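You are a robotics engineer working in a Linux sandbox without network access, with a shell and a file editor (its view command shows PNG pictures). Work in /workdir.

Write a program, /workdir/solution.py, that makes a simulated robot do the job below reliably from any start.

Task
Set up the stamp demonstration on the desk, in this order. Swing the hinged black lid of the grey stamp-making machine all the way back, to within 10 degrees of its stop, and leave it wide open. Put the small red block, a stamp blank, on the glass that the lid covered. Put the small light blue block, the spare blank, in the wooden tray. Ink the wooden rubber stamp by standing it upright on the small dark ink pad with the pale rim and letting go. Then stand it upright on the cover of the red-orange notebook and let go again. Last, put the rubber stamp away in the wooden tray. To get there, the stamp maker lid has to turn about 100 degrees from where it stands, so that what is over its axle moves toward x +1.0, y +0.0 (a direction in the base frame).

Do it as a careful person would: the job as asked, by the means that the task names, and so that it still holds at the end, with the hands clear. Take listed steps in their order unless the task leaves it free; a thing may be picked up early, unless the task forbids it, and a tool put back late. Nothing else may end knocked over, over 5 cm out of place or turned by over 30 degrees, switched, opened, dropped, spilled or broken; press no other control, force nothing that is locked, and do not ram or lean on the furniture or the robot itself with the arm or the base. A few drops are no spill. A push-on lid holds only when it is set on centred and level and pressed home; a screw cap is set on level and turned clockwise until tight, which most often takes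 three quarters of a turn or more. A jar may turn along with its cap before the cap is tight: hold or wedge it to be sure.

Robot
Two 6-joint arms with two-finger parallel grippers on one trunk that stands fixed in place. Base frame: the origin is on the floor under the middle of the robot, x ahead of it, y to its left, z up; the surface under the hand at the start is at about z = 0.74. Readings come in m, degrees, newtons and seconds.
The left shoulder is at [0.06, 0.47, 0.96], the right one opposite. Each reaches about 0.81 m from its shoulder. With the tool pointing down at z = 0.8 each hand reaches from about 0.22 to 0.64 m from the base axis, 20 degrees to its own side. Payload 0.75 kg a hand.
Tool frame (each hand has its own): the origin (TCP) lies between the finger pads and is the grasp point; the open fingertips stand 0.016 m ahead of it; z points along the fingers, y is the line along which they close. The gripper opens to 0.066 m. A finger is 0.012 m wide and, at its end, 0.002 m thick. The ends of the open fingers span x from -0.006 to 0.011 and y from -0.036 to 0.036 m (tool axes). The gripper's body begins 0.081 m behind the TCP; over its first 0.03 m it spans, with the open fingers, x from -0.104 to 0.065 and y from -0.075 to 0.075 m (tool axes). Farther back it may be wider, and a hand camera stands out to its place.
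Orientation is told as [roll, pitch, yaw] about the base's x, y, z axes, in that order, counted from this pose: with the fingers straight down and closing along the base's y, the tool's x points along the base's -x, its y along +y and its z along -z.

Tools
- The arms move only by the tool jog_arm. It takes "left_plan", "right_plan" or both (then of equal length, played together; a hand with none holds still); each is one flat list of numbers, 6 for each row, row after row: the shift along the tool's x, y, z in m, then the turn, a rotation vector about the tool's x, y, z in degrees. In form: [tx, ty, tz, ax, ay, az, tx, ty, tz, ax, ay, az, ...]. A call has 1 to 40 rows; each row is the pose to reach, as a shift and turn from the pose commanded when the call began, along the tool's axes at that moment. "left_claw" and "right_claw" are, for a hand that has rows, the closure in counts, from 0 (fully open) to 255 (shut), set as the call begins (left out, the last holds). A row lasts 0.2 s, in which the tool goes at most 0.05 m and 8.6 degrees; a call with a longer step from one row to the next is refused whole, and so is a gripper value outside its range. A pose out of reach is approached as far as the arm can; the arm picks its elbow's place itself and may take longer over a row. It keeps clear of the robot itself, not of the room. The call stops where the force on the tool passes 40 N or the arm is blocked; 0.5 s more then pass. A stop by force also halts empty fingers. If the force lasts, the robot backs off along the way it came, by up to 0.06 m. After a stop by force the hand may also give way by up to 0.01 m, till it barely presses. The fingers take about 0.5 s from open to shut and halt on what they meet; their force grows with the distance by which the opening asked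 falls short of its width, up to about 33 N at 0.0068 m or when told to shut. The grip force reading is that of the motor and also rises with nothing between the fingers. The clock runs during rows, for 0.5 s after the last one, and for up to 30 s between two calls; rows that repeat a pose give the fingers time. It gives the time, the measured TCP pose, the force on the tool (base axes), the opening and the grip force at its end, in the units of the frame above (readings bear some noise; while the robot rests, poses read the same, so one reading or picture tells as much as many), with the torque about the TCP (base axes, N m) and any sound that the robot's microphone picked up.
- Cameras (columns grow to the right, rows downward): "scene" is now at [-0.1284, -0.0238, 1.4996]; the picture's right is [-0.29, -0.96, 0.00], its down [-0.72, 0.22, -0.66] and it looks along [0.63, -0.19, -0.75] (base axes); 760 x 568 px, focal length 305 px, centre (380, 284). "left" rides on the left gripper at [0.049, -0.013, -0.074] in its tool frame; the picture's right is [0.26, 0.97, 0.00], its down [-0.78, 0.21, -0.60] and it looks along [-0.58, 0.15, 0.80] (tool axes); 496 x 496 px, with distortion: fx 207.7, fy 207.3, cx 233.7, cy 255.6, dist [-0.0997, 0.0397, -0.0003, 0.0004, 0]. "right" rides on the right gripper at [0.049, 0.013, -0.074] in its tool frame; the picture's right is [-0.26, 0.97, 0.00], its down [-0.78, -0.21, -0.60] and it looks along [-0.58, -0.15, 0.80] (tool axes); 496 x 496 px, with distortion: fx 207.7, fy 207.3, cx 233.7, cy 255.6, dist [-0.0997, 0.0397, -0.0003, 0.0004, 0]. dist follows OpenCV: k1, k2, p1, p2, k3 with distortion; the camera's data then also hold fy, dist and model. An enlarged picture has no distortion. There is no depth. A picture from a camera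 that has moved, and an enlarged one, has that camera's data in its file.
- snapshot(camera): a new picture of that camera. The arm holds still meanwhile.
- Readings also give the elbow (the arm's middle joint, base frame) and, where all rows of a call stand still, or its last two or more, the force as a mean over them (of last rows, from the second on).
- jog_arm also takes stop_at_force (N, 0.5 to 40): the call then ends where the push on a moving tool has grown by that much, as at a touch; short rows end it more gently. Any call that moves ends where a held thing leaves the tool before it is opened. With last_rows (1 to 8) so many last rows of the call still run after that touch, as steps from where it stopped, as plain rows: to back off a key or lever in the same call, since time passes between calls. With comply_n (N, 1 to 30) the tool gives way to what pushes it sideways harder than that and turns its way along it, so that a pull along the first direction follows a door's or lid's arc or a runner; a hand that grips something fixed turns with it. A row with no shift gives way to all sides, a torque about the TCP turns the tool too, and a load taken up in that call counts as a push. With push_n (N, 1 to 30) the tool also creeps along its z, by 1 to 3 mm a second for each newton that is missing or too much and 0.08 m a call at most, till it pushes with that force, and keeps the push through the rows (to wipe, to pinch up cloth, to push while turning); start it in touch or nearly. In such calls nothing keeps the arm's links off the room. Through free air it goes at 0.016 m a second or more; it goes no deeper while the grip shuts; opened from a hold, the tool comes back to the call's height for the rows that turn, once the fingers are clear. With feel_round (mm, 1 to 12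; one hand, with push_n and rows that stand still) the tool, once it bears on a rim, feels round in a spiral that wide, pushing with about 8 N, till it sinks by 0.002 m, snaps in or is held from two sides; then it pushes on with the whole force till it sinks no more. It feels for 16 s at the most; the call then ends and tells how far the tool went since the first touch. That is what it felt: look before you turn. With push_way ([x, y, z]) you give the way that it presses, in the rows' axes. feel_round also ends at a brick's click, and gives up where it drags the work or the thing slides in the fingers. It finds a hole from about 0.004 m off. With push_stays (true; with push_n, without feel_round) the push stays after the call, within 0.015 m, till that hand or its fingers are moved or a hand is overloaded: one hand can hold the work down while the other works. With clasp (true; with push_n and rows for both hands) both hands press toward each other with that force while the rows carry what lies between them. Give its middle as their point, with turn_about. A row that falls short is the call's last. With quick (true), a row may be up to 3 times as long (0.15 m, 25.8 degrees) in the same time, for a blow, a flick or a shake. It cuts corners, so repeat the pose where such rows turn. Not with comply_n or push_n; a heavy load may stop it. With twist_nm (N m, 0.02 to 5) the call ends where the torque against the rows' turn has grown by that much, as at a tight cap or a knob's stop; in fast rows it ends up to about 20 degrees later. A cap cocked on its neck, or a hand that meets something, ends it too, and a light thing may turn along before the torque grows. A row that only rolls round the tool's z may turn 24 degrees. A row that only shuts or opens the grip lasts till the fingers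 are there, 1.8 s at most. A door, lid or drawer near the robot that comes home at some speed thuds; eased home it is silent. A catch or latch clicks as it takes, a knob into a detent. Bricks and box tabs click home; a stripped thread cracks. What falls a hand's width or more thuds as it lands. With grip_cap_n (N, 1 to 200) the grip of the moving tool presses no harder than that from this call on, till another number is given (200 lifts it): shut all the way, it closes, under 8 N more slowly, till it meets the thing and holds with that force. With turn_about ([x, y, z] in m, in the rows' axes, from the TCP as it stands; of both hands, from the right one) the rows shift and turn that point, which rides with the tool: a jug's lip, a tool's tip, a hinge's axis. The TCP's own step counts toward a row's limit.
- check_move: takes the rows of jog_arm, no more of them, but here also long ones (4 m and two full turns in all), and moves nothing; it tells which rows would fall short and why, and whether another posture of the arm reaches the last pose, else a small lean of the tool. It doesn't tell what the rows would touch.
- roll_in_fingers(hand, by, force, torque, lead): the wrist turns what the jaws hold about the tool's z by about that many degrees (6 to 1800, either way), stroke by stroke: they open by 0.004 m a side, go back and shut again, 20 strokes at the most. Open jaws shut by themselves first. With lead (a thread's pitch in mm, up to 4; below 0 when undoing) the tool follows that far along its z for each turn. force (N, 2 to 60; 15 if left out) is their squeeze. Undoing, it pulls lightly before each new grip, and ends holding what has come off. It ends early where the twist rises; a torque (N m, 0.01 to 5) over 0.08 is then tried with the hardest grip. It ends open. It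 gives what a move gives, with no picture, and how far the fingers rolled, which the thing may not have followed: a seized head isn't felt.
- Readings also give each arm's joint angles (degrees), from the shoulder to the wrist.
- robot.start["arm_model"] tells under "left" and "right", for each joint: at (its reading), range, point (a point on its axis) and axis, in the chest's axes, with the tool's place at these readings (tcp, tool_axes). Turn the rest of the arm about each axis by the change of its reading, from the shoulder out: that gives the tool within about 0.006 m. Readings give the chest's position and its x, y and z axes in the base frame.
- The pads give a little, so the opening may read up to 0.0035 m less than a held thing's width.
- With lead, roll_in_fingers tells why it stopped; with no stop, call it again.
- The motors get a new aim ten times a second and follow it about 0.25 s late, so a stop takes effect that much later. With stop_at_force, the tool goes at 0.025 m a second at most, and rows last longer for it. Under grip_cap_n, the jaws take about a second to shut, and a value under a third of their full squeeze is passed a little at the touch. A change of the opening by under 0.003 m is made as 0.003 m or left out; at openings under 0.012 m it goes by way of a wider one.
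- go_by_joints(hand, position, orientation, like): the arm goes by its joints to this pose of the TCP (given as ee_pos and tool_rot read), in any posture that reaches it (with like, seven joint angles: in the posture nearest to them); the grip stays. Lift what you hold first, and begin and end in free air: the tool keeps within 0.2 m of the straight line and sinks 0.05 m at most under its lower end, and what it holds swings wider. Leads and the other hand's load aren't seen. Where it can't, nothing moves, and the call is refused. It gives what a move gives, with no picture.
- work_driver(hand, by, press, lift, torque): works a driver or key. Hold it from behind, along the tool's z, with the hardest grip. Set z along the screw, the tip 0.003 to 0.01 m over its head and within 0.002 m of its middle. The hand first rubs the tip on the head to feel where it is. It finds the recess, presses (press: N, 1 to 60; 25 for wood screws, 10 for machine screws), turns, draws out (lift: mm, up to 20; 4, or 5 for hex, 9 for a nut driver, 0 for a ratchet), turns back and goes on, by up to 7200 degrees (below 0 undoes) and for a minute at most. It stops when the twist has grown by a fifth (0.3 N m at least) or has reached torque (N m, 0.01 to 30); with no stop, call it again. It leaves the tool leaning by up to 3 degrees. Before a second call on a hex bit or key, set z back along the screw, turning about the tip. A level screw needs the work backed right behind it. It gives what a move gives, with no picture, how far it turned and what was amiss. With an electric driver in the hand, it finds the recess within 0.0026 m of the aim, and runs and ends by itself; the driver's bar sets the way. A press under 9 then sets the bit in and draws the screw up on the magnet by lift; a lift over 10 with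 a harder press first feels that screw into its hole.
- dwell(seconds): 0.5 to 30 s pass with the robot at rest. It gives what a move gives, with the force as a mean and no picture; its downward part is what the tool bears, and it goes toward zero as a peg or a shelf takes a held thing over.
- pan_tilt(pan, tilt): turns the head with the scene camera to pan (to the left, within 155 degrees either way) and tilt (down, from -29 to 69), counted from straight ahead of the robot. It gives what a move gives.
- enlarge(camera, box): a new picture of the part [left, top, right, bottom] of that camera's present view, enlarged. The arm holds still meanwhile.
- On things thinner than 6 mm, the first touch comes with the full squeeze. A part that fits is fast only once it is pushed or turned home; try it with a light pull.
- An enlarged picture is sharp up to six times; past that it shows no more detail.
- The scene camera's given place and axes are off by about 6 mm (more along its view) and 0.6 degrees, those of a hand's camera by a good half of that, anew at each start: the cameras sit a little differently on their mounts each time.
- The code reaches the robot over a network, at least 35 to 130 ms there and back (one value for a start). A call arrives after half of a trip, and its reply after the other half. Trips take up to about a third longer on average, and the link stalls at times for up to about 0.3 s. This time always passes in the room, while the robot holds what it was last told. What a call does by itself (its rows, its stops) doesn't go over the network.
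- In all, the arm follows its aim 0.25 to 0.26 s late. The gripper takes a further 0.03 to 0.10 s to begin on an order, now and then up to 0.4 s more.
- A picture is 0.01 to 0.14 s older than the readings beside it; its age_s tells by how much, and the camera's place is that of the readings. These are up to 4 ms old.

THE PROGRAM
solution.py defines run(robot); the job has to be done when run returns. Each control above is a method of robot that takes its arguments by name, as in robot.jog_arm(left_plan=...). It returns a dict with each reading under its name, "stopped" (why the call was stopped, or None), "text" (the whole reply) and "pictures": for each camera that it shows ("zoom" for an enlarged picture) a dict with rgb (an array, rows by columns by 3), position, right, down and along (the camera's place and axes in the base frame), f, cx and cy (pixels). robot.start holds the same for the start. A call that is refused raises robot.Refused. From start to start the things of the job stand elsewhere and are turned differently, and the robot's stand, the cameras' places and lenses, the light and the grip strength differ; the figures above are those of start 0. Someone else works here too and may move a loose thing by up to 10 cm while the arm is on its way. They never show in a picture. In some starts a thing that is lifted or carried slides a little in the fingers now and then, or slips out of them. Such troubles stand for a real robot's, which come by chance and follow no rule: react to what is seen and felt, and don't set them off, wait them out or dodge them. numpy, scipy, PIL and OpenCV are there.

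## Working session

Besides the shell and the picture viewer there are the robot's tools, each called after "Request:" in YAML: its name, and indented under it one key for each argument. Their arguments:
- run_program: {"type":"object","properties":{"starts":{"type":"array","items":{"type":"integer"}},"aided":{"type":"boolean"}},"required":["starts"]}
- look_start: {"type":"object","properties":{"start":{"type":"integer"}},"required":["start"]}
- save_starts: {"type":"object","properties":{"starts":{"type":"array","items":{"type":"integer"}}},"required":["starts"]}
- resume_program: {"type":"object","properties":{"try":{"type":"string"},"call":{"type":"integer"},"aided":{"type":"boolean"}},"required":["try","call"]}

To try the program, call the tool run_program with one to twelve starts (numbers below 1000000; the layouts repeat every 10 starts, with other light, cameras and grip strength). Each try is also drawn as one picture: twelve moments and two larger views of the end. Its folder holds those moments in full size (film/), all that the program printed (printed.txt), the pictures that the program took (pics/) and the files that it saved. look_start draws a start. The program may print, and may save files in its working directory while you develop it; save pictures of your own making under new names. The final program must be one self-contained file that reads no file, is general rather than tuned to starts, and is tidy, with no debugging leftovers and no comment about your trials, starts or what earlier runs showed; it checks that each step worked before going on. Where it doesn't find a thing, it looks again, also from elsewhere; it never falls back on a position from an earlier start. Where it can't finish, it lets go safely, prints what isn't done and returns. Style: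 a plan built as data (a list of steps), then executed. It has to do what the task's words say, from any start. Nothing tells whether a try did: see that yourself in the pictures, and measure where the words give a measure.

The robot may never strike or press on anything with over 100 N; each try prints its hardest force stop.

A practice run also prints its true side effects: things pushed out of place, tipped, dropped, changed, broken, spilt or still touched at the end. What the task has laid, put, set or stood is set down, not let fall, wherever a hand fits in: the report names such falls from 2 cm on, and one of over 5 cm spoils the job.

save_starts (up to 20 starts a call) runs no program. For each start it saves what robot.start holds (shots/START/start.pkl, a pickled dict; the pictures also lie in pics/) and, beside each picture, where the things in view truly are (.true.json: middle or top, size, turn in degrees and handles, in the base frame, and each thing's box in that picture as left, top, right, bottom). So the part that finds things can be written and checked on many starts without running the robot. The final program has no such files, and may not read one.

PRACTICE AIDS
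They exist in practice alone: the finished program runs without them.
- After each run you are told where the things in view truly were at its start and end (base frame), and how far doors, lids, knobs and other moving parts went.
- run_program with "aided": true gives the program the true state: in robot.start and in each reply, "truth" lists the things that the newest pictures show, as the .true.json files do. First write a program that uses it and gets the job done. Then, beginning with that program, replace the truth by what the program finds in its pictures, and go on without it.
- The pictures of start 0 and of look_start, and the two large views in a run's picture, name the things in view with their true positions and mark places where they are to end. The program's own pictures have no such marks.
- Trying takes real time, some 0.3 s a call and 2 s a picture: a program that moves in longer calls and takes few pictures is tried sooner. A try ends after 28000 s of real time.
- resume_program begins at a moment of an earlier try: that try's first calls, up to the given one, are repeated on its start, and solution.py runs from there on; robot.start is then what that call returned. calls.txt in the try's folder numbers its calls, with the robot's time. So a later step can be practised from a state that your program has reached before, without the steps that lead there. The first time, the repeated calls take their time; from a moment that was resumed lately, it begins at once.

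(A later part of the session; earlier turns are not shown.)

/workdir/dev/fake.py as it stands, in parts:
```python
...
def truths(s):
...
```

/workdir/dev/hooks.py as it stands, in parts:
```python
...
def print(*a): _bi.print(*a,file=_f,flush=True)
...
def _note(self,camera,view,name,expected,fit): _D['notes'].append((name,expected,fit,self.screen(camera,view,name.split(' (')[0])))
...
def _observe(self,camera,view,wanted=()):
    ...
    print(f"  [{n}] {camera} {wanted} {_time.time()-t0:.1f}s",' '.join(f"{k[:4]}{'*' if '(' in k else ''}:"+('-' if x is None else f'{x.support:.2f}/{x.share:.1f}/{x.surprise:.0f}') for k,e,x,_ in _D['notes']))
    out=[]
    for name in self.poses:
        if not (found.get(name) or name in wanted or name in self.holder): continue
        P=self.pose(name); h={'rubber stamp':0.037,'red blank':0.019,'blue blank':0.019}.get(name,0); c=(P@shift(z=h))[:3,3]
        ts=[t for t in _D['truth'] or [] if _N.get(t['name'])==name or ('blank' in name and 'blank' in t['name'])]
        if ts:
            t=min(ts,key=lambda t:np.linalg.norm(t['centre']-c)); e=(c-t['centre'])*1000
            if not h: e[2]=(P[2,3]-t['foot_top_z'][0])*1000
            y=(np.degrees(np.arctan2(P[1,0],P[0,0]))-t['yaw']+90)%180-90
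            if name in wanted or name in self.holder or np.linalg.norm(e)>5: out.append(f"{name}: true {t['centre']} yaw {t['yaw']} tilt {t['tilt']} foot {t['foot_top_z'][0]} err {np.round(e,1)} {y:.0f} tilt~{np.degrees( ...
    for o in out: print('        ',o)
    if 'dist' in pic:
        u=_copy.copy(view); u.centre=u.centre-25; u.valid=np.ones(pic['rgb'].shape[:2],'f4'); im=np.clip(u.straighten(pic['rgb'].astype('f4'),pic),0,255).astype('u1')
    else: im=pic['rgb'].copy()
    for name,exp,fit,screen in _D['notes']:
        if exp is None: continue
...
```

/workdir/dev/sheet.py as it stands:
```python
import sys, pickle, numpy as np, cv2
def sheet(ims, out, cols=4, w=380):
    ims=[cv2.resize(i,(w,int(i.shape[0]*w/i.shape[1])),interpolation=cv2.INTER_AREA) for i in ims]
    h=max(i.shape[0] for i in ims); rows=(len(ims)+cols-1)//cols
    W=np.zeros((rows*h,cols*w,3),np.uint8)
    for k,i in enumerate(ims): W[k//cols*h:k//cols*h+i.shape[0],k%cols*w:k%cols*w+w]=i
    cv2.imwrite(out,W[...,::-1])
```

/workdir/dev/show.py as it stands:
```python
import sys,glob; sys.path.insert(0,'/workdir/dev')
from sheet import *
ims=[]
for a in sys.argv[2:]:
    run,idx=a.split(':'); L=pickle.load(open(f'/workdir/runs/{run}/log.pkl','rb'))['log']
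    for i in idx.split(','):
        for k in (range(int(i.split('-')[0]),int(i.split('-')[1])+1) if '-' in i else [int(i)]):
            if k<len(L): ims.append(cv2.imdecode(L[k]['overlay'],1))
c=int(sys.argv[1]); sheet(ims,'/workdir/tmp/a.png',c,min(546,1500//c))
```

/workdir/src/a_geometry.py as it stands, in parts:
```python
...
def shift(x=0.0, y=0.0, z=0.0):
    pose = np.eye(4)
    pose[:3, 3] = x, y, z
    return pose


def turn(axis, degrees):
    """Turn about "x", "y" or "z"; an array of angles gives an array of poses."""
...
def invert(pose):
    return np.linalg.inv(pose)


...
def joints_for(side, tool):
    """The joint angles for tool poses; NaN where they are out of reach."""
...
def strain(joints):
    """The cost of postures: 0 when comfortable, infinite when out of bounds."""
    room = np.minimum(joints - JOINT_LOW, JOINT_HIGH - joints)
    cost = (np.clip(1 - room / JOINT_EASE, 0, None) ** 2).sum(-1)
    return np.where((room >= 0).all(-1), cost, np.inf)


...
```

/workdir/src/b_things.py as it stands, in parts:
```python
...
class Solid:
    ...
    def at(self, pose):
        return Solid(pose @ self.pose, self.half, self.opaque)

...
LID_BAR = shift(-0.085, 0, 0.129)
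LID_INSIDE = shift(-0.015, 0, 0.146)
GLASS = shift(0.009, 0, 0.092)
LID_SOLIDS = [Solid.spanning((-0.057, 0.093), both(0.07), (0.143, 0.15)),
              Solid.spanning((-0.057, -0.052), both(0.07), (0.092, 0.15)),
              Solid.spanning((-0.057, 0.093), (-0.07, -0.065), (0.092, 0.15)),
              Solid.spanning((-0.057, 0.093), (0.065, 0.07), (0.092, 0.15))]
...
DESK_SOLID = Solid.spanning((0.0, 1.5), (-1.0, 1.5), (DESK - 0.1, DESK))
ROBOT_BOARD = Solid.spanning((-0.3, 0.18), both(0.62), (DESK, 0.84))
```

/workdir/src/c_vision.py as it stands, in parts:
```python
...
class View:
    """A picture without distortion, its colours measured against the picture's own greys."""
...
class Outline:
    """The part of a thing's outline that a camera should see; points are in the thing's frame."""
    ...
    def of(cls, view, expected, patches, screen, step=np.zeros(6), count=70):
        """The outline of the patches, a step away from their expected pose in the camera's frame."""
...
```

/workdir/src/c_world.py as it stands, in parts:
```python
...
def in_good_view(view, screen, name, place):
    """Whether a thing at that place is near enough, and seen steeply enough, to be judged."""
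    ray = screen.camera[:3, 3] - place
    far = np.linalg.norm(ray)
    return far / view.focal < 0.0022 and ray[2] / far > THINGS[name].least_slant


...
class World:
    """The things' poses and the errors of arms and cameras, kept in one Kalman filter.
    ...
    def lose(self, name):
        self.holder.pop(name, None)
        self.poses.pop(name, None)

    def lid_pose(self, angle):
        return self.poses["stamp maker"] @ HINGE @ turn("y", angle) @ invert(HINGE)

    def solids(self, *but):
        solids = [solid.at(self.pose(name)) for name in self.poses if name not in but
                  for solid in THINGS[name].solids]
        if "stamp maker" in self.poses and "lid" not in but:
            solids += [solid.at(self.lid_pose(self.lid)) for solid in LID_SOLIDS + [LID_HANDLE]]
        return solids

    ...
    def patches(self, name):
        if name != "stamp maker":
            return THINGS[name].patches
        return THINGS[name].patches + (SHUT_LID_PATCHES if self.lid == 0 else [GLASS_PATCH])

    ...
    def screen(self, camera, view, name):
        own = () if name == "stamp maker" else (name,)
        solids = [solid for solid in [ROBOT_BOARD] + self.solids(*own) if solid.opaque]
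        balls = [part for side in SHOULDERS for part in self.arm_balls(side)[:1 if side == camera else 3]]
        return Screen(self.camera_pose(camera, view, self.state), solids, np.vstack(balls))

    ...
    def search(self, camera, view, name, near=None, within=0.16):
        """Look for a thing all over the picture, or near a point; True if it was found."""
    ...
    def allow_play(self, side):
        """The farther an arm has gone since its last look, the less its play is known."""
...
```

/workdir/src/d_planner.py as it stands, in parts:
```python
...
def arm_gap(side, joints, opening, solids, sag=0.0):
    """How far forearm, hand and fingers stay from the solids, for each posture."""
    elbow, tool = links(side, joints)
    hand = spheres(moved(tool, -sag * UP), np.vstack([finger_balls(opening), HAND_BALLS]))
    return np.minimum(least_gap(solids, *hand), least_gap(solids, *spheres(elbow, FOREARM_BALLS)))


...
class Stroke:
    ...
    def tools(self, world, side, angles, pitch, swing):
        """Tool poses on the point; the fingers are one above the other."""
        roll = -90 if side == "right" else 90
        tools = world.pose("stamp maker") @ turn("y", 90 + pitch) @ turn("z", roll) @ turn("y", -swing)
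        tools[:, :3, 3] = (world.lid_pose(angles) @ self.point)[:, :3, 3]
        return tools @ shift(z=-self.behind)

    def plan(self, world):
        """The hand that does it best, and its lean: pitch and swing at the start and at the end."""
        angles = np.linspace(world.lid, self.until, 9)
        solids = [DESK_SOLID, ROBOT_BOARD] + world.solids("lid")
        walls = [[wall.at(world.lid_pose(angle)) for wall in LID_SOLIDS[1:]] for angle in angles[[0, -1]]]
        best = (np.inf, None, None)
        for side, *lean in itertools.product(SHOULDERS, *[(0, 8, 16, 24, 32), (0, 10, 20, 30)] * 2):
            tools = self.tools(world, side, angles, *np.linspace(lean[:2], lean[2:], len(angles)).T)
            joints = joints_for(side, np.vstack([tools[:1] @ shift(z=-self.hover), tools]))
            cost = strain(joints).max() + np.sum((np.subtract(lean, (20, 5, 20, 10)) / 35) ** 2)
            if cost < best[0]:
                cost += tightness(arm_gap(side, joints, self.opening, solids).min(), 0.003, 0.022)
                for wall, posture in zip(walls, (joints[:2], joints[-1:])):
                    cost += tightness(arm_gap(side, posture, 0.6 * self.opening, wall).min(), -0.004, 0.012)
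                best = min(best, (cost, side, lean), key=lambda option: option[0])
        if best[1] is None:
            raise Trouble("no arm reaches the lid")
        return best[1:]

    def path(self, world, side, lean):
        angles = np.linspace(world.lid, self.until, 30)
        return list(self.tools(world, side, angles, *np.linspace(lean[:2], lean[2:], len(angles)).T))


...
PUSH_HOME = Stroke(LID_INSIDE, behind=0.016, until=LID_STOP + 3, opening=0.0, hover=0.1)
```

```bash
cd /workdir; sed -i 's/LID_INSIDE = shift(-0.015, 0, 0.146)/LID_INSIDE = shift(0.0, 0, 0.146)/' src/b_things.py
sed -i 's/\*\[(0, 8, 16, 24, 32), (0, 10, 20, 30)\] \* 2/*[range(-16, 33, 8), (0, 10, 20)] * 2/' src/d_planner.py
cat > tmp/t.py <<'EOF'
import sys; sys.path.insert(0,'/workdir/dev')
from fake import *
for s in (0,1,2):
  st=pickle.load(open(f'/workdir/shots/{s}/start.pkl','rb'))
  w=World(type('R',(),{'start':st})); w.poses=truths(s)
  k=PUSH_HOME
  for l in (72,85,103):
    w.lid=l; print(s,l)
    for pitch in (-16,-8,0,8,16,24):
      o=[]
      for sw in (0,10,20):
        T=k.tools(w,'right',np.array([l]),np.array([pitch]),np.array([sw])); J=joints_for('right',np.vstack([T@shift(z=-0.1),T]))
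        walls=[x.at(w.lid_pose(l)) for x in LID_SOLIDS[1:]]
        o.append(f"st {strain(J).max():.1f} g {arm_gap('right',J,0,[DESK_SOLID,ROBOT_BOARD]+w.solids('lid')).min():.3f} w {arm_gap('right',J,0,walls).min():.3f} |")
      if s==2: print('   ',pitch,*o)
EOF
python3 tmp/t.py; python3 dev/fake.py 0 1 2 | grep -v 'rubber\|blue b'
```

```text
0 72
0 85
0 103
1 72
1 85
1 103
2 72
    -16 st 0.8 g 0.014 w 0.024 | st inf g 0.014 w 0.011 | st inf g 0.005 w -0.000 |
    -8 st 0.6 g 0.044 w 0.017 | st inf g 0.041 w 0.008 | st inf g 0.033 w -0.003 |
    0 st 0.3 g 0.069 w 0.009 | st 0.7 g 0.069 w 0.003 | st inf g 0.062 w -0.006 |
    8 st 0.1 g 0.085 w -0.001 | st 0.4 g 0.081 w -0.003 | st inf g 0.077 w -0.009 |
    16 st 0.0 g 0.089 w -0.009 | st 0.1 g 0.088 w -0.012 | st 0.9 g 0.088 w -0.012 |
    24 st 0.0 g 0.090 w -0.009 | st 0.0 g 0.089 w -0.010 | st 0.8 g 0.088 w -0.014 |
2 85
    -16 st 1.0 g 0.018 w 0.020 | st inf g 0.012 w 0.007 | st inf g 0.009 w -0.003 |
    -8 st 0.5 g 0.045 w 0.023 | st inf g 0.037 w 0.010 | st inf g 0.034 w -0.000 |
    0 st 0.3 g 0.069 w 0.022 | st 0.7 g 0.066 w 0.010 | st inf g 0.061 w -0.001 |
    8 st 0.1 g 0.082 w 0.014 | st 0.4 g 0.087 w 0.006 | st inf g 0.087 w -0.004 |
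    16 st 0.0 g 0.088 w 0.006 | st 0.1 g 0.088 w 0.001 | st 0.9 g 0.087 w -0.007 |
    24 st 0.0 g 0.089 w -0.004 | st 0.0 g 0.088 w -0.006 | st 0.8 g 0.087 w -0.009 |
2 103
    -16 st 1.4 g 0.017 w 0.009 | st inf g 0.013 w -0.005 | st inf g 0.010 w -0.009 |
    -8 st 0.7 g 0.045 w 0.015 | st inf g 0.035 w 0.001 | st inf g 0.033 w -0.007 |
    0 st 0.3 g 0.063 w 0.019 | st 0.8 g 0.062 w 0.006 | st inf g 0.060 w -0.004 |
    8 st 0.1 g 0.075 w 0.023 | st 0.4 g 0.080 w 0.010 | st inf g 0.079 w -0.001 |
    16 st 0.0 g 0.086 w 0.023 | st 0.1 g 0.085 w 0.010 | st 1.0 g 0.083 w -0.000 |
    24 st 0.0 g 0.086 w 0.016 | st 0.0 g 0.086 w 0.007 | st 0.8 g 0.085 w -0.003 |
== 0 {'stam': [0.57, -0.13], 'red ': [0.46, -0.31], 'blue': [0.64, -0.31], 'tray': [0.53, 0.14], 'rubb': [0.38, -0.4], 'ink ': [0.31, -0.01], 'note': [0.28, -0.22]}
  lid right [24, 0, 16, 10] [[55.0, 34.0, 105.0, -99.0, 49.0, 44.0], [39.0, 28.0, 76.0, -84.0, 28.0, 4.0]] 0.3s
  lid right [0, 0, 16, 10] [[44.0, 41.0, 84.0, -120.0, 54.0, 45.0], [36.0, 39.0, 73.0, -101.0, 25.0, 22.0]] 0.2s
  lid right [8, 0, 16, 0] [[42.0, 41.0, 76.0, -108.0, 44.0, 31.0], [39.0, 44.0, 65.0, -88.0, 38.0, 10.0]] 0.2s
   red bl right stamp maker grip 2.0 land 0.6 0.066 tilt 21 lean 8 [ 0.58 -0.13] 0.1s
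== 1 {'stam': [0.52, -0.08], 'red ': [0.39, -0.25], 'blue': [0.56, -0.24], 'tray': [0.54, 0.14], 'rubb': [0.3, -0.28], 'ink ': [0.24, 0.23], 'note': [0.3, -0.11]}
  lid right [24, 0, 16, 10] [[64.0, 36.0, 100.0, -90.0, 55.0, 40.0], [47.0, 28.0, 77.0, -83.0, 36.0, 6.0]] 0.5s
  lid right [0, 0, 16, 10] [[52.0, 42.0, 82.0, -113.0, 60.0, 40.0], [44.0, 38.0, 75.0, -97.0, 32.0, 22.0]] 0.3s
  lid right [8, 0, 16, 10] [[50.0, 41.0, 76.0, -102.0, 51.0, 28.0], [44.0, 38.0, 75.0, -97.0, 32.0, 22.0]] 0.2s
   red bl right stamp maker grip 1.5 land 0.3 0.066 tilt 41 lean 8 [ 0.53 -0.08] 0.2s
== 2 {'stam': [0.57, -0.08], 'red ': [0.6, -0.25], 'blue': [0.7, -0.33], 'tray': [0.52, 0.15], 'rubb': [0.42, -0.27], 'ink ': [0.35, 0.03], 'note': [0.26, -0.13]}
  lid right [24, 0, 16, 10] [[58.0, 39.0, 93.0, -92.0, 51.0, 36.0], [43.0, 35.0, 64.0, -75.0, 33.0, -4.0]] 0.4s
  lid right [0, 0, 16, 10] [[48.0, 47.0, 71.0, -113.0, 54.0, 36.0], [40.0, 46.0, 61.0, -87.0, 29.0, 9.0]] 0.3s
  lid right [8, 0, 16, 10] [[46.0, 48.0, 63.0, -99.0, 46.0, 21.0], [40.0, 46.0, 61.0, -87.0, 29.0, 9.0]] 0.2s
   red bl right stamp maker grip 1.0 land 0.4 0.066 tilt 30 lean 0 [ 0.58 -0.08] 0.1s
```

Request:
run_program:
  starts: [1,2,3]
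  aided: true

```text
start 1: the program ran to its end; ended at 343 s after 218 calls; force stops 0; side effects: none; picture: runs/007_start1/film.png
truly, at the start (base frame, m): stamp maker lid middle [0.521, -0.08, 0.872], turned to -0.0 degrees (shut 0.0, open 100.0); self-inking stamp blank middle [0.387, -0.251, 0.759], turned 168.0 degrees; self-inking stamp blank middle [0.562, -0.242, 0.759], turned -77.0 degrees; finished work tray middle [0.537, 0.138, 0.752], turned 175.0 degrees; rubber stamp middle [0.304, -0.282, 0.777], turned -23.0 degrees; ink pad middle [0.235, 0.229, 0.747], turned -15.0 degrees; pocket notebook middle [0.301, -0.114, 0.744], turned -31.0 degrees; flash key of the stamp maker middle [0.43, -0.168, 0.835], slid to -0.0 (shut 0.0, open 0.004); stamp maker power switch middle [0.54, 0.012, 0.85], turned to -25.0 degrees (shut -25.0, open 25.0)
truly, at the end (base frame, m): stamp maker lid middle [0.612, -0.08, 0.983], turned to 100.0 degrees (shut 0.0, open 100.0); self-inking stamp blank middle [0.53, -0.083, 0.851], turned -1.0 degrees; stamp maker glass top [0.53, -0.08, 0.832], turned -90.0 degrees; self-inking stamp blank middle [0.497, 0.139, 0.764], turned -95.0 degrees; finished work tray middle [0.538, 0.137, 0.752], turned 175.0 degrees; rubber stamp middle [0.575, 0.135, 0.782], turned 5.0 degrees; ink pad middle [0.235, 0.228, 0.747], turned -15.0 degrees; pocket notebook middle [0.301, -0.113, 0.744], turned -31.0 degrees; order clipboard middle [0.34, 0.44, 0.744], turned -90.0 degrees; flash key of the stamp maker middle [0.43, -0.169, 0.835], slid to -0.0 (shut 0.0, open 0.004)
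truly, parts that move: stamp maker lid turns from 0 (shut) to 100 (open) degrees: -0 at the start, -0 to 100 on the way, 100 at the end; flash key of the stamp maker slides from 0 (shut) to 4 (open) mm: -0 at the start, -0 to -0 on the way, -0 at the end; stamp maker power switch turns from -25 (shut) to 25 (open) degrees: -25 at the start, -25 to -25 on the way, -25 at the end
looks 95 real 453s
done: swing the stamp maker's lid all the way back
put the red blank on the glass: the red blank is no longer where it was
done: put the red blank on the glass
done: put the blue blank in the tray
done: put the rubber stamp on the ink pad
done: put the rubber stamp on the notebook
done: put the rubber stamp in the tray

start 2: the program ran to its end; ended at 329 s after 193 calls; force stops 1, the hardest at 40 N; side effects: none; picture: runs/007_start2/film.png
truly, at the start (base frame, m): stamp maker lid middle [0.571, -0.08, 0.872], turned to -0.0 degrees (shut 0.0, open 100.0); self-inking stamp blank middle [0.597, -0.251, 0.759], turned 104.0 degrees; self-inking stamp blank middle [0.702, -0.328, 0.759], turned -106.0 degrees; finished work tray middle [0.521, 0.149, 0.752], turned 34.0 degrees; rubber stamp middle [0.42, -0.266, 0.777], turned 179.0 degrees; ink pad middle [0.352, 0.031, 0.747], turned -73.0 degrees; pocket notebook middle [0.265, -0.134, 0.744], turned 44.0 degrees; flash key of the stamp maker middle [0.48, -0.168, 0.835], slid to -0.0 (shut 0.0, open 0.004); order clipboard middle [0.39, 0.44, 0.744], turned -90.0 degrees
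truly, at the end (base frame, m): stamp maker lid middle [0.662, -0.08, 0.983], turned to 100.0 degrees (shut 0.0, open 100.0); self-inking stamp blank middle [0.579, -0.082, 0.851], turned 0.0 degrees; stamp maker glass top [0.58, -0.081, 0.832], turned -90.0 degrees; self-inking stamp blank middle [0.491, 0.125, 0.764], turned -56.0 degrees; finished work tray middle [0.522, 0.148, 0.752], turned 34.0 degrees; rubber stamp middle [0.558, 0.17, 0.782], turned 23.0 degrees; ink pad middle [0.352, 0.03, 0.747], turned -73.0 degrees; pocket notebook middle [0.265, -0.134, 0.744], turned 44.0 degrees; order clipboard middle [0.39, 0.44, 0.744], turned -90.0 degrees; flash key of the stamp maker middle [0.481, -0.169, 0.835], slid to -0.0 (shut 0.0, open 0.004)
truly, parts that move: stamp maker lid turns from 0 (shut) to 100 (open) degrees: -0 at the start, -0 to 100 on the way, 100 at the end; flash key of the stamp maker slides from 0 (shut) to 4 (open) mm: -0 at the start, -0 to -0 on the way, -0 at the end; stamp maker power switch turns from -25 (shut) to 25 (open) degrees: -25 at the start, -25 to -25 on the way, -25 at the end
looks 83 real 416s
done: swing the stamp maker's lid all the way back
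done: put the red blank on the glass
put the blue blank in the tray: the blue blank is no longer where it was
done: put the blue blank in the tray
done: put the rubber stamp on the ink pad
done: put the rubber stamp on the notebook
done: put the rubber stamp in the tray

start 3: the program ran to its end; ended at 650 s after 359 calls; force stops 0; side effects: none; picture: runs/007_start3/film.png
truly, at the start (base frame, m): stamp maker lid middle [0.521, -0.08, 0.872], turned to -0.0 degrees (shut 0.0, open 100.0); self-inking stamp blank middle [0.46, -0.319, 0.759], turned 108.0 degrees; self-inking stamp blank middle [0.617, -0.315, 0.759], turned 8.0 degrees; finished work tray middle [0.56, 0.21, 0.752], turned 93.0 degrees; rubber stamp middle [0.387, -0.354, 0.777], turned -127.0 degrees; ink pad middle [0.219, 0.068, 0.747], turned 103.0 degrees; pocket notebook middle [0.227, -0.146, 0.744], turned -19.0 degrees; flash key of the stamp maker middle [0.43, -0.168, 0.835], slid to -0.0 (shut 0.0, open 0.004); order clipboard middle [0.34, 0.44, 0.744], turned -90.0 degrees
truly, at the end (base frame, m): stamp maker lid middle [0.611, -0.08, 0.983], turned to 100.0 degrees (shut 0.0, open 100.0); self-inking stamp blank middle [0.532, -0.08, 0.851], turned -180.0 degrees; stamp maker glass top [0.53, -0.08, 0.832], turned -90.0 degrees; self-inking stamp blank middle [0.558, 0.25, 0.764], turned -176.0 degrees; finished work tray middle [0.561, 0.21, 0.752], turned 93.0 degrees; rubber stamp middle [0.387, -0.354, 0.777], turned -127.0 degrees; ink pad middle [0.219, 0.068, 0.747], turned 103.0 degrees; pocket notebook middle [0.227, -0.146, 0.744], turned -19.0 degrees; order clipboard middle [0.34, 0.44, 0.744], turned -90.0 degrees; flash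 key of the stamp maker middle [0.43, -0.168, 0.835], slid to -0.0 (shut 0.0, open 0.004); stamp offer sign middle [0.76, 0.402, 1.05], turned -78.0 degrees
truly, parts that move: stamp maker lid turns from 0 (shut) to 100 (open) degrees: -0 at the start, -0 to 100 on the way, 100 at the end; flash key of the stamp maker slides from 0 (shut) to 4 (open) mm: -0 at the start, -0 to -0 on the way, -0 at the end; stamp maker power switch turns from -25 (shut) to 25 (open) degrees: -25 at the start, -25 to -25 on the way, -25 at the end
looks 186 real 733s
done: swing the stamp maker's lid all the way back
done: put the red blank on the glass
done: put the blue blank in the tray
put the rubber stamp on the ink pad: the ink pad is not to be seen
put the rubber stamp on the ink pad: the ink pad is not to be seen
put the rubber stamp on the ink pad: the ink pad is not to be seen
put the rubber stamp on the ink pad: the ink pad is not to be seen
put the rubber stamp on the ink pad: the ink pad is not to be seen
put the rubber stamp on the ink pad: the ink pad is not to be seen
put the rubber stamp on the ink pad: the ink pad is not to be seen
put the rubber stamp on the ink pad: the ink pad is not to be seen
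put the rubber stamp on the ink pad: the ink pad is not to be seen
put the rubber stamp on the ink pad: the ink pad is not to be seen
not done: put the rubber stamp on the ink pad
```

```bash
cd /workdir; grep -B14 -A3 'no longer' runs/007_start1/log.txt | cut -c1-170| sed 's/ q=.*//'; echo; grep -B14 -A3 'no longer' runs/007_start2/log.txt | cut -c1-170| sed 's/ q=.*//'; echo;  grep -B12 -A8 'stopped in' runs/007_start2/log.txt | cut -c1-190; echo; grep 'ink' runs/007_start3/log.txt | head -40 | cut -c1-170
```

```text
done: swing the stamp maker's lid all the way back
  [12] scene ('stamp maker',) 0.3s note:1.00/0.5/0 tray:0.99/0.8/0 stam:0.89/1.0/1 red :0.92/1.0/1 rubb:0.99/0.3/0 blue:0.87/0.9/1 ink *:-
  [13] scene ('red blank',) 0.3s note:1.00/1.0/1 stam:0.94/0.8/1 red :0.95/1.0/0 rubb:0.98/1.0/1 blue:0.82/0.9/0 ink *:-
         red blank: true [0.387, -0.251, 0.759] yaw 168.0 tilt 0 foot 0.74 err [ 1.9 -2.3 -0. ] -1 tilt~1
   way red blank direct 1.8102572338907965 right relay inf [None, np.float64(1.508250087193484)]
      r t=90.8 n=2 p=[ 0.318 -0.471  1.098] lag=[ 2.6 -0.6 -4.3] 1.2 gap=0.066
      r t=94.1 n=13 p=[ 0.399 -0.259  0.83 ] lag=[-2.   0.3  1.8] 0.5 gap=0.066
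        miss [-2.9  2.4 -4. ] [ 0.4  0.5  0.2  0.2 -0.3  0. ]
  [14] right ('red blank',) 0.2s note:1.00/1.0/2 red :0.99/1.0/28 rubb:0.91/1.0/14 blue:0.71/0.2/0 ink *:-
         red blank: true [0.393, -0.262, 0.759] yaw 168.0 tilt 0 foot 0.74 err [-3.8  5.  -2.1] -0 tilt~0
      r t=96.2 n=6 p=[ 0.395 -0.258  0.79 ] lag=[1.7 4.6 7.1] 0.7 gap=0.066
        miss [1.4 1.9 3.3] [ 0.1 -0.1 -0.6  0.1  0.7  0.2]
  [15] right ('red blank',) 0.3s note:0.99/0.6/3 red :0.00/1.0/0 rubb:0.84/1.0/1 red *:1.00/0.6/1 ink *:-
         red blank: true [0.418, -0.303, 0.759] yaw 165.0 tilt 0 foot 0.74 err [-0.1 -0.9  0.1] 0 tilt~0
put the red blank on the glass: the red blank is no longer where it was
      r t=99.3 n=10 p=[ 0.406 -0.27   0.851] lag=[ -5.9   1.3 -14.5] 2.0 gap=0.066
        miss [-2.7 -2.  -7.6] [-0.2  0.7  0.7  0.1 -0.6 -0.2]
  [16] scene ('stamp maker',) 0.3s note:1.00/0.5/2 tray:0.97/0.8/0 stam:0.90/1.0/1 red :0.91/0.7/1 rubb:0.99/0.3/2 blue:0.91/0.8/0 ink *:-

         red blank: true [0.579, -0.082, 0.851] yaw 0.0 tilt 0 foot 0.832 err [-2.3  4.3  0.1] 1 tilt~0
         blue blank: true [0.702, -0.328, 0.759] yaw -106.0 tilt 0 foot 0.74 err [-0.7  6.  -1.5] 0 tilt~1
         tray: true [0.521, 0.149, 0.752] yaw 34.0 tilt 0 foot 0.74 err [-2.4  5.6  0.7] -0 tilt~0
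done: put the red blank on the glass
  [23] scene ('tray',) 0.1s tray:0.96/1.0/3 stam:0.92/0.6/1 ink :0.96/1.0/3
         tray: true [0.521, 0.149, 0.752] yaw 34.0 tilt 0 foot 0.74 err [-2.5  4.   0.8] -0 tilt~0
  [24] scene ('blue blank',) 0.2s stam:0.90/0.4/2 rubb:0.98/0.6/1 blue*:0.72/0.5/2
         blue blank: true [0.702, -0.328, 0.759] yaw -106.0 tilt 0 foot 0.74 err [-49.9  20.4   0. ] 1 tilt~0
   way blue blank direct inf None relay 1.4392523852939274 [None, np.float64(0.8781613900803955)]
      r t=129.3 n=2 p=[ 0.564 -0.076  0.929] lag=[  0.6  -3.4 -17.6] 2.1 gap=0.0659
      r t=137.0 n=35 p=[ 0.643 -0.322  0.828] lag=[-3.4 -1.3  4. ] 1.0 gap=0.0659
        miss [-5.6 -2.6 -6.3] [-0.4 -0.5  2.3  1.2 -0.7 -0.4]
  [25] right ('blue blank',) 0.2s blue:0.00/1.0/0 blue*:0.94/0.9/0
         blue blank: true [0.702, -0.328, 0.759] yaw -106.0 tilt 0 foot 0.74 err [ 2.6  7.9 -0. ] 0 tilt~0
put the blue blank in the tray: the blue blank is no longer where it was
  [26] scene ('tray',) 0.1s tray:0.92/1.0/0 stam:0.91/0.7/2 red :0.95/0.8/1 ink :0.97/1.0/1
         tray: true [0.521, 0.149, 0.752] yaw 34.0 tilt 0 foot 0.74 err [-2.5  3.8  0.6] -0 tilt~0
  [27] scene ('blue blank',) 0.1s stam:0.95/0.5/2 red :0.97/1.0/0 rubb:0.99/0.5/0 blue:0.98/0.6/2

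      r t=58.5 n=2 p=[ 0.319 -0.471  1.099] lag=[ 3.6 -1.3 -3.9] 1.1 gap=0.0 q=[ -1. -19. 102.   1.  97.  -1.] 
      r t=66.0 n=34 p=[ 0.524 -0.072  0.993] lag=[ 0.9 -1.7  4.9] 0.4 gap=0.0 q=[  56.   37.   87. -110.   62.   39.] 
        miss [ 0.3  1.9 -2.5] [ 0.1  0.4 -0.5  0.3 -0.2 -0.4]
  [9] right () 0.1s tray:0.98/0.3/2 stam:0.93/0.2/2
         tray: true [0.521, 0.149, 0.752] yaw 34.0 tilt 0 foot 0.74 err [-0.7  6.1 -0.1] 0 tilt~0
      r t=68.5 n=8 p=[ 0.598 -0.074  0.991] lag=[-1.9 -0.3  2.4] 0.2 gap=0.0 q=[  49.   45.   73. -111.   54.   33.] 
        miss [-0.6 -1.  -4.1] [-0.   0.1  0.5  0.1 -0.  -0.4]
      r t=69.5 n=2 p=[ 0.599 -0.074  0.994] lag=[-1.6 -0.2 -2.1] 0.7 gap=0.0 q=[  49.   45.   72. -111.   54.   34.] 
        miss [ 0.3 -0.1 -1.5] [-0.   0.1 -0.1  0.2 -0.   0.3]
  [10] right () 0.0s 
      r t=71.1 n=4 p=[ 0.623 -0.073  0.995] lag=[-1.9  0.9  2.2] 0.4 gap=0.0 q=[  48.   48.   66. -110.   52.   31.] 
        miss [-0.3  0.6 -0.7] [ 0.1  0.3 -0.3  0.3  0.3 -0.2]
      r t=75.8 n=21 p=[ 0.659 -0.068  0.996] lag=[-11.8   8.    1.7] 1.6 gap=0.0 q=[ 42.  47.  58. -85.  31.   5.] stopped in row 21 (right hand): the force on the tool passed its limit at 4
        miss [-10.5   7.6  -4.3] [ 1.6 -0.2  1.8 -4.8  1.9  4.5]
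      r t=79.5 n=15 p=[ 0.546 -0.091  1.022] lag=[  3.   -2.4 -13. ] 1.4 gap=0.0 q=[ 50.  26.  89. -97.  39.  23.] 
        miss [ 1.5 -2.8 -4.8] [-0.2  0.4  0.1  0.2  0.3 -0. ]
      r t=86.6 n=32 p=[ 0.313 -0.472  1.1  ] lag=[-3.4 -2.1 -2.3] 1.2 gap=0.0 q=[ -1. -20. 103.   1.  97.  -1.] 
        miss [-7.4 -2.5  0.3] [-1.5 -1.8  1.5  1.1 -0.3 -0.9]
  [11] scene () 0.1s tray:0.99/0.5/0 stam:0.90/0.8/3 red :0.89/1.0/0 rubb:0.94/0.6/0 blue:0.94/1.0/0
         red blank: true [0.597, -0.251, 0.759] yaw 104.0 tilt 0 foot 0.74 err [ 1.3  5.7 -0.1] -0 tilt~0
         rubber stamp: true [0.42, -0.266, 0.777] yaw 179.0 tilt 0 foot 0.74 err [ 1.8  4.7 -0.5] 0 tilt~1

  [0] scene () 0.6s note*:- tray*:- stam*:0.85/0.7/1 red *:0.96/1.0/0 rubb*:0.96/1.0/1 blue*:0.93/1.0/2 ink *:-
  [1] scene () 0.3s stam:0.84/0.9/1 note*:- tray*:0.95/1.0/1 ink *:-
  [2] scene ('stamp maker',) 0.2s tray:1.00/0.4/1 stam:0.84/1.0/1 red :0.98/0.6/0 blue:0.92/1.0/1 note*:- ink *:-
  [3] left () 0.2s tray:1.00/0.6/5 stam:0.84/0.8/1 note*:- ink *:-
  [4] right () 0.2s stam:0.88/0.7/2 red :0.98/1.0/2 rubb:0.95/0.5/1 note*:- ink *:-
  [5] right () 0.2s red :0.94/1.0/1 rubb:0.99/1.0/0 blue:0.85/1.0/0 note*:- ink *:-
  [6] right () 0.1s stam:0.80/0.5/3 note*:- ink *:-
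  [7] right () 0.1s stam:0.80/0.4/2 note*:- ink *:-
  [8] scene () 0.2s tray:0.97/0.6/0 stam:0.93/0.7/1 red :0.89/0.7/0 blue:0.86/1.0/0 note*:- ink *:-
  [9] right () 0.1s tray:0.71/0.5/2 stam:0.96/0.2/1 note*:- ink *:-
  [10] right () 0.1s tray:1.00/0.2/0 note*:- ink *:-
  [11] scene () 0.2s tray:0.94/0.6/0 stam:0.92/0.7/1 red :0.86/0.7/0 blue:0.89/1.0/0 note*:- ink *:-
  [12] scene ('stamp maker',) 0.2s tray:0.95/0.4/1 stam:0.91/1.0/1 red :0.94/0.6/0 blue:0.90/1.0/0 note*:- ink *:-
  [13] scene ('red blank',) 0.3s stam:0.95/0.6/1 red :0.94/1.0/0 rubb:0.97/1.0/1 blue:0.90/1.0/1 note*:- ink *:-
  [14] right ('red blank',) 0.1s red :0.99/1.0/5 rubb:0.78/0.8/1 blue:0.58/0.6/1 note*:- ink *:-
  [15] right ('red blank',) 0.2s red :0.98/1.0/0 rubb:0.85/0.4/0 blue:0.83/0.2/1 note*:- ink *:-
  [16] right ('red blank',) 0.1s red :0.91/1.0/0 rubb:0.72/0.2/4 note*:- ink *:-
  [17] right ('red blank',) 0.1s red :0.96/0.8/0 rubb:0.72/0.2/0 blue:0.68/0.3/0 note*:- ink *:-
  [18] right ('red blank',) 0.1s red :1.00/0.8/0 rubb:0.80/0.7/2 blue:0.57/0.7/2 note*:- ink *:-
  [19] right ('red blank', 'stamp maker') 0.1s stam:0.88/0.3/1 red :0.96/0.8/0 blue:0.98/1.0/1 note*:- ink *:-
  [20] right ('red blank', 'stamp maker') 0.1s stam:0.85/0.3/1 red :0.91/0.8/0 blue:0.85/0.4/1 note*:- ink *:-
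  [21] right ('red blank',) 0.1s stam:0.78/0.3/1 red :0.85/0.8/0 blue:0.56/0.3/25 note*:- ink *:-
  [22] right ('red blank',) 0.2s stam:0.90/0.3/1 red :0.99/1.0/0 blue:0.94/1.0/3 note*:- ink *:-
  [23] scene ('tray',) 0.2s tray:0.94/1.0/0 stam:0.92/0.4/0 note*:- ink *:-
  [24] scene ('blue blank',) 0.2s stam:0.94/0.5/2 red :0.96/0.5/1 rubb:0.96/0.8/1 blue:0.94/0.5/1 note*:- ink *:-
  [25] right ('blue blank',) 0.1s blue:0.93/1.0/3 note*:- ink *:-
  [26] right ('blue blank',) 0.1s blue:0.98/1.0/1 note*:- ink *:-
  [27] right ('blue blank',) 0.1s blue:0.97/1.0/0 note*:- ink *:-
  [28] right ('blue blank',) 0.1s blue:0.94/0.7/1 note*:- ink *:-
  [29] right ('blue blank',) 0.1s blue:0.92/0.7/0 note*:- ink *:-
  [30] right ('blue blank',) 0.1s blue:0.96/0.7/0 note*:- ink *:-
  [31] right ('blue blank',) 0.1s blue:0.93/0.7/0 note*:- ink *:-
  [32] right ('blue blank',) 0.1s blue:0.91/0.7/0 note*:- ink *:-
  [33] right ('blue blank',) 0.1s blue:0.98/1.0/0 note*:- ink *:-
  [34] scene ('tray',) 0.2s tray:0.96/0.8/0 note*:- ink *:-
  [35] scene ('blue blank',) 0.3s tray:0.95/0.3/0 stam:1.00/0.3/1 blue:0.92/0.7/1 note*:0.97/0.5/0 ink *:-
  [36] left ('blue blank',) 0.2s note:1.00/0.5/0 stam:0.85/0.2/1 blue:0.99/1.0/1 ink *:-
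  [37] left ('blue blank',) 0.1s note:1.00/0.5/0 stam:0.96/0.3/1 blue:0.94/1.0/0 ink *:-
  [38] left ('blue blank',) 0.1s note:1.00/0.5/0 blue:0.95/1.0/0 ink *:-
  [39] left ('blue blank',) 0.0s blue:0.99/0.8/0 ink *:-
```

```bash
cd /workdir; for s in 1 2 3; do grep -A12 'stroke right \[\(0\|8\|-8\),' runs/007_start$s/log.txt | grep -A1 'n=2[0-9] p=.0.6' | cut -c1-150;  grep 'lid scores' runs/007_start$s/log.txt | sed 's/\[.*\] best/best/'; done; grep -n '^  \[4[6-9]\]\|^  \[5[0-9]\]' runs/007_start3/log.txt | cut -c1-150;  python3 dev/show.py 3 007_start2:24 007_start3:48,49,52,53,55,57,58 007_start1:14
```

```text
lid scores best 79.0 0.7887157201766968 79.1
lid scores best 100.0 0.7053367495536804 100.0
lid scores best 100.0 0.7001628279685974 100.0
lid scores best 79.0 0.7743971347808838 78.6
lid scores best 101.0 0.6818478107452393 100.0
lid scores best 100.0 0.6746832132339478 100.0
lid scores best 83.0 0.7787066698074341 83.3
lid scores best 99.0 0.7358101010322571 100.0
lid scores best 99.0 0.7392261028289795 100.0
226:  [46] scene ('ink pad',) 0.2s note:1.00/0.5/0 tray:0.97/0.4/0 stam:0.96/0.7/1 red :0.99/0.3/0 blue:0.93/0.4/2 ink *:-
227:  [47] scene ('ink pad',) 0.2s tray:0.91/0.6/1 blue:0.96/0.7/1 ink *:-
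228:  [48] scene ('ink pad',) 0.2s stam:0.93/0.5/2 red :1.00/0.5/0 rubb:0.97/0.6/0 ink *:-
229:  [49] scene ('ink pad',) 0.2s tray:0.99/0.5/1 stam:0.89/1.0/1 red :0.90/1.0/0 ink *:-
230:  [50] scene ('ink pad',) 0.2s tray:0.94/1.0/1 stam:0.93/0.2/0 blue:0.95/0.9/1 ink *:-
233:  [51] left ('ink pad',) 0.3s note:1.00/0.3/0 tray:0.90/0.6/0 stam:0.94/0.5/2 red :0.97/1.0/0 blue:0.94/1.0/1 ink *:-
238:  [52] right ('ink pad',) 0.2s note:1.00/0.5/0 stam:0.91/0.8/0 red :0.99/1.0/0 rubb:0.94/0.6/0 ink *:-
241:  [53] right ('ink pad',) 0.1s rubb:0.99/1.0/0 ink *:-
244:  [54] right ('ink pad',) 0.2s note:1.00/0.7/0 stam:0.89/0.3/2 red :0.96/0.9/1 rubb:0.93/0.8/1 ink *:-
247:  [55] right ('ink pad',) 0.2s ink *:-
252:  [56] left ('ink pad',) 0.2s tray:0.99/0.6/0 ink *:-
255:  [57] left ('ink pad',) 0.1s note:1.00/0.5/1 stam:0.88/0.8/0 ink *:-
258:  [58] left ('ink pad',) 0.2s tray:0.94/1.0/1 stam:1.00/0.2/1 blue:0.81/1.0/2 ink *:-
262:  [59] scene ('ink pad',) 0.2s note:1.00/0.4/0 stam:0.94/0.4/1 rubb:0.97/1.0/0 ink *:-
```

View /workdir/tmp/a.png

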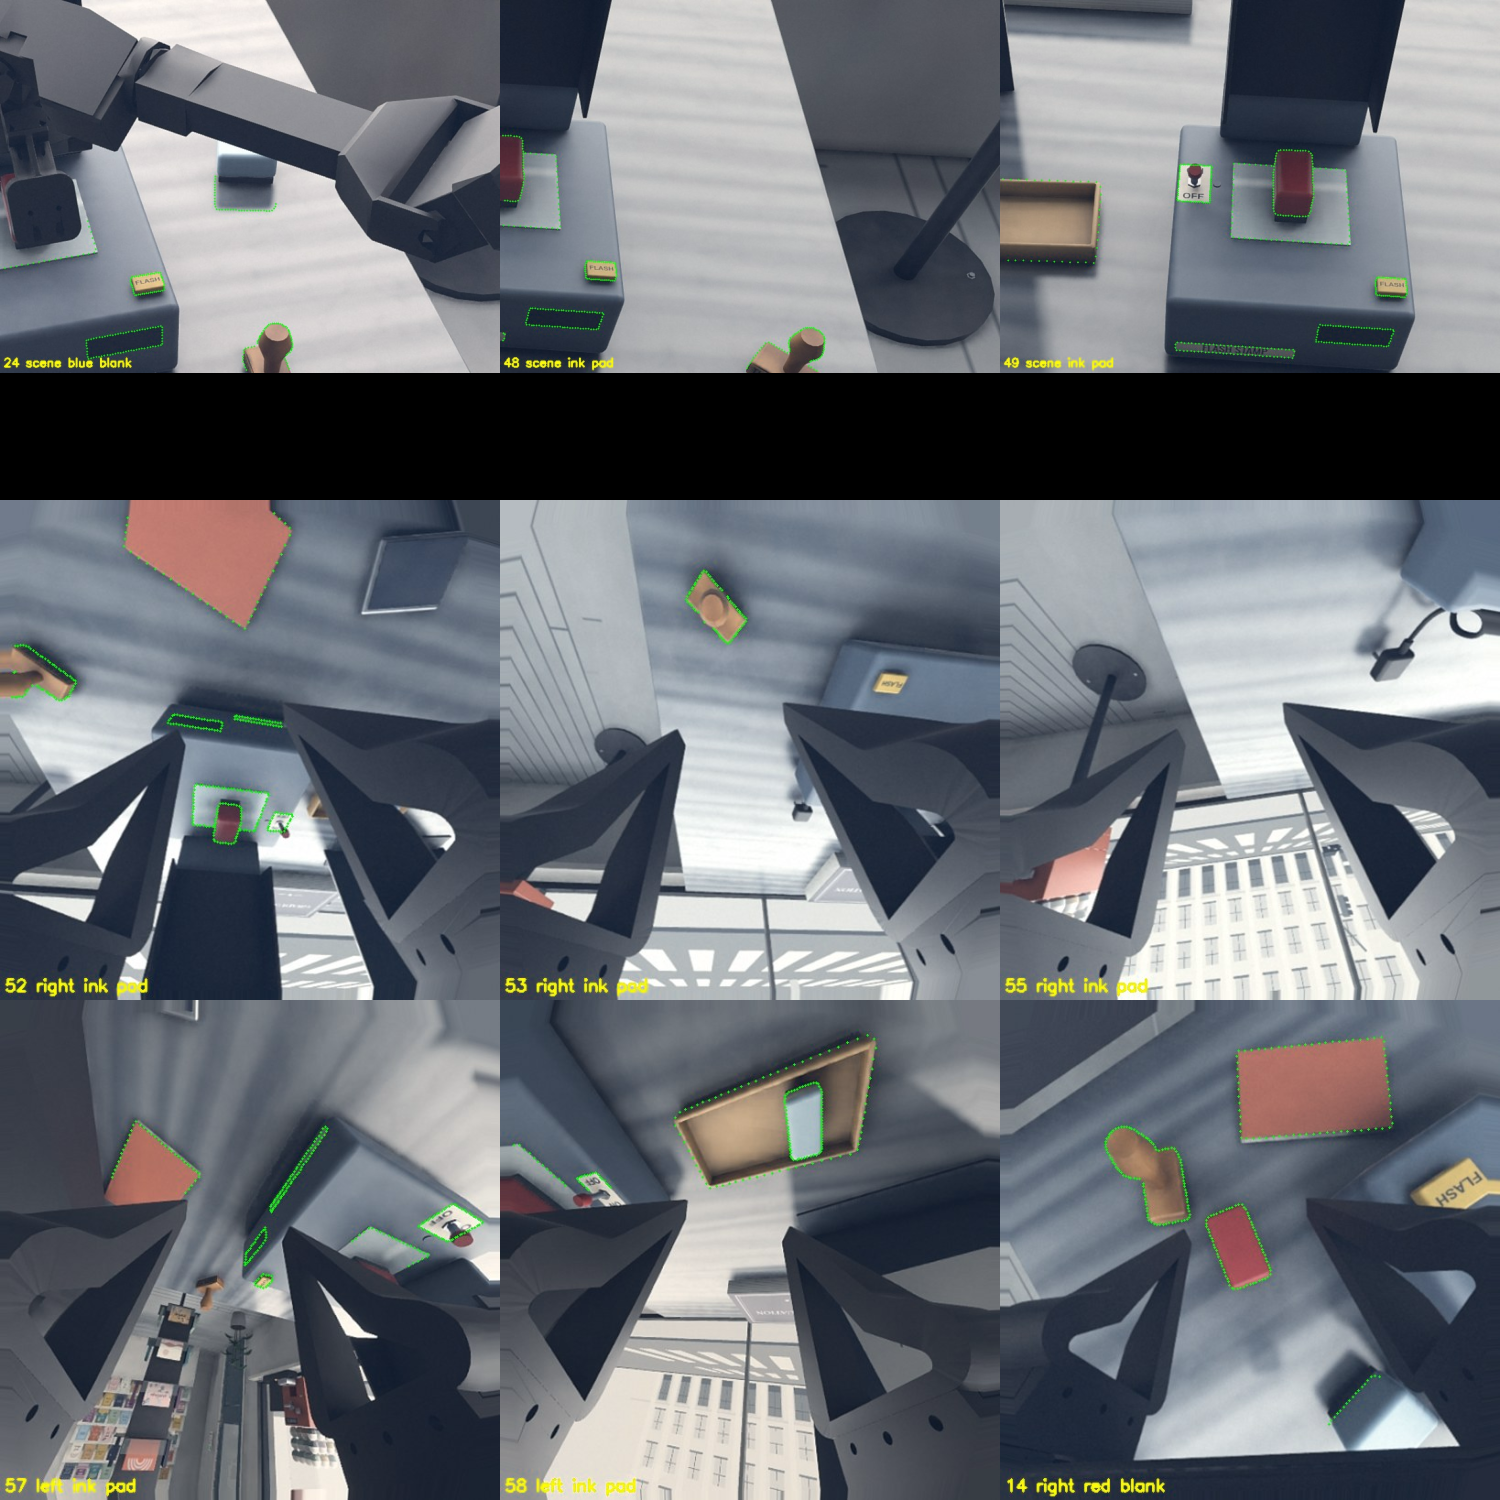

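```bash
cd /workdir; cat > dev/harness.py <<'EOF'
import pickle, json, sys, time, copy; sys.path.insert(0,'/workdir/dev')
exec(''.join(l for f in ('a_geometry.py','b_things.py','c_vision.py','c_world.py','d_planner.py','e_motion.py','f_steps.py') for l in open('/workdir/src/'+f) if 'self.note(' in l or not l.rstrip().endswith('# DEV')))
np.set_printoptions(linewidth=220,suppress=True)
NOTES=[]
World.note=lambda s,c,v,n,e,f:NOTES.append((n,e,f))
N={'finished work tray':'tray','rubber stamp':'rubber stamp','ink pad':'ink pad','pocket notebook':'notebook'}
def looks(run): return pickle.load(open(f'/workdir/runs/{run}/log.pkl','rb'))['log']
_blank=None
def restore(l):
    global _blank
    if _blank is None: _blank=World(type('R',(),{'start':pickle.load(open('/workdir/shots/0/start.pkl','rb'))}))
    w=copy.copy(_blank); w.__dict__={k:(v if k in('robot','head') else copy.deepcopy(v)) for k,v in _blank.__dict__.items()}
    w.__dict__.update(copy.deepcopy(l['before']))
    pic={**l['pic'],'rgb':cv2.imdecode(l['pic']['rgb'],1)}
    return w,View(pic),pic
def true_of(l,name):
    return [t for t in l['truth'] or [] if N.get(t['name'])==name or ('blank' in name and 'blank' in t['name'])]
EOF
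cat > dev/recall.py <<'EOF'
import sys; sys.path.insert(0,'/workdir/dev')
from harness import *
name=sys.argv[1]; step=int(sys.argv[2]); tot=dict(hit=0,miss=0,fp=0,na=0); t0=time.time()
for run in sys.argv[3:]:
    L=looks(run); out=[]; last=None
    for i,l in list(enumerate(L))[:110]:
        t=true_of(l,name)
        if t and 'blank' not in name: last=t[0]
        if i%step: continue
        w,v,pic=restore(l)
        if name in w.holder: continue
        if l['cam']!='scene': w.allow_play(l['cam'])
        P=w.poses.get(name)
        if 'blank' in name and P is not None and t: last=min(t,key=lambda t:np.linalg.norm(t['centre']-P[:3,3])); last=last if np.linalg.norm(last['centre']-P[:3,3])<0.08 else None
        elif 'blank' in name: last=None
        if last is not None: P=shift(*last['centre'][:2],last['foot_top_z'][0])@turn('z',last['yaw'])
        w.lose(name); sc=w.screen(l['cam'],v,name); share=0
        if P is not None and in_good_view(v,sc,name,P[:3,3]): share=Outline.of(v,invert(sc.camera)@P,w.patches(name),sc).share
        NOTES.clear(); ok=w.search(l['cam'],v,name); f=NOTES[-1][2]
        if ok and P is not None and np.linalg.norm((w.poses[name]-P)[:2,3])>0.015: tot['fp']+=1; out.append(f"FP{i}{l['cam'][0]}({f.support:.2f}/{f.share:.1f}@{np.round(w.poses[name][:3,3],2)})")
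        elif ok: tot['hit']+=1
        elif share>0.75: tot['miss']+=1; out.append(f"miss{i}{l['cam'][0]}")
        else: tot['na']+=1
    print(run,' '.join(out))
print(name,tot,'%.0fs'%(time.time()-t0))
EOF
python3 dev/recall.py "ink pad" 1 006_start0 007_start1 007_start2 007_start3 &
python3 dev/recall.py "blue blank" 1 006_start0 007_start1 007_start2 007_start3 > tmp/o2; wait; cat tmp/o2
```

```text
006_start0 miss4r FP42s(0.87/0.5@[0.62 0.19 0.74]) miss44l miss45l miss66r
007_start1 miss70l miss73l FP93l(0.88/0.5@[0.49 0.01 0.74])
007_start2 FP4r(0.87/0.6@[0.33 0.03 0.74]) miss39l miss58r FP59s(0.86/0.5@[0.36 0.05 0.74]) miss61r miss62r
007_start3 miss3l miss4r miss51l miss52r miss65l miss66r miss79l miss80r miss93l miss94r miss107l miss108r
ink pad {'hit': 22, 'miss': 22, 'fp': 4, 'na': 327} 42s
006_start0 miss75s miss83l
007_start1 FP24r(0.81/0.5@[ 0.46 -0.07  0.83]) miss61s miss62l miss66l miss71s FP88l(0.70/0.6@[0.51 0.14 0.75]) miss91s miss94s
007_start2 FP24s(0.74/0.5@[ 0.65 -0.31  0.74]) miss48s miss70s FP77l(0.68/0.8@[0.84 0.13 0.74]) miss79s
007_start3 miss19r FP46s(0.70/0.5@[0.22 0.06 0.74])
blue blank {'hit': 97, 'miss': 12, 'fp': 5, 'na': 221} 57s
```

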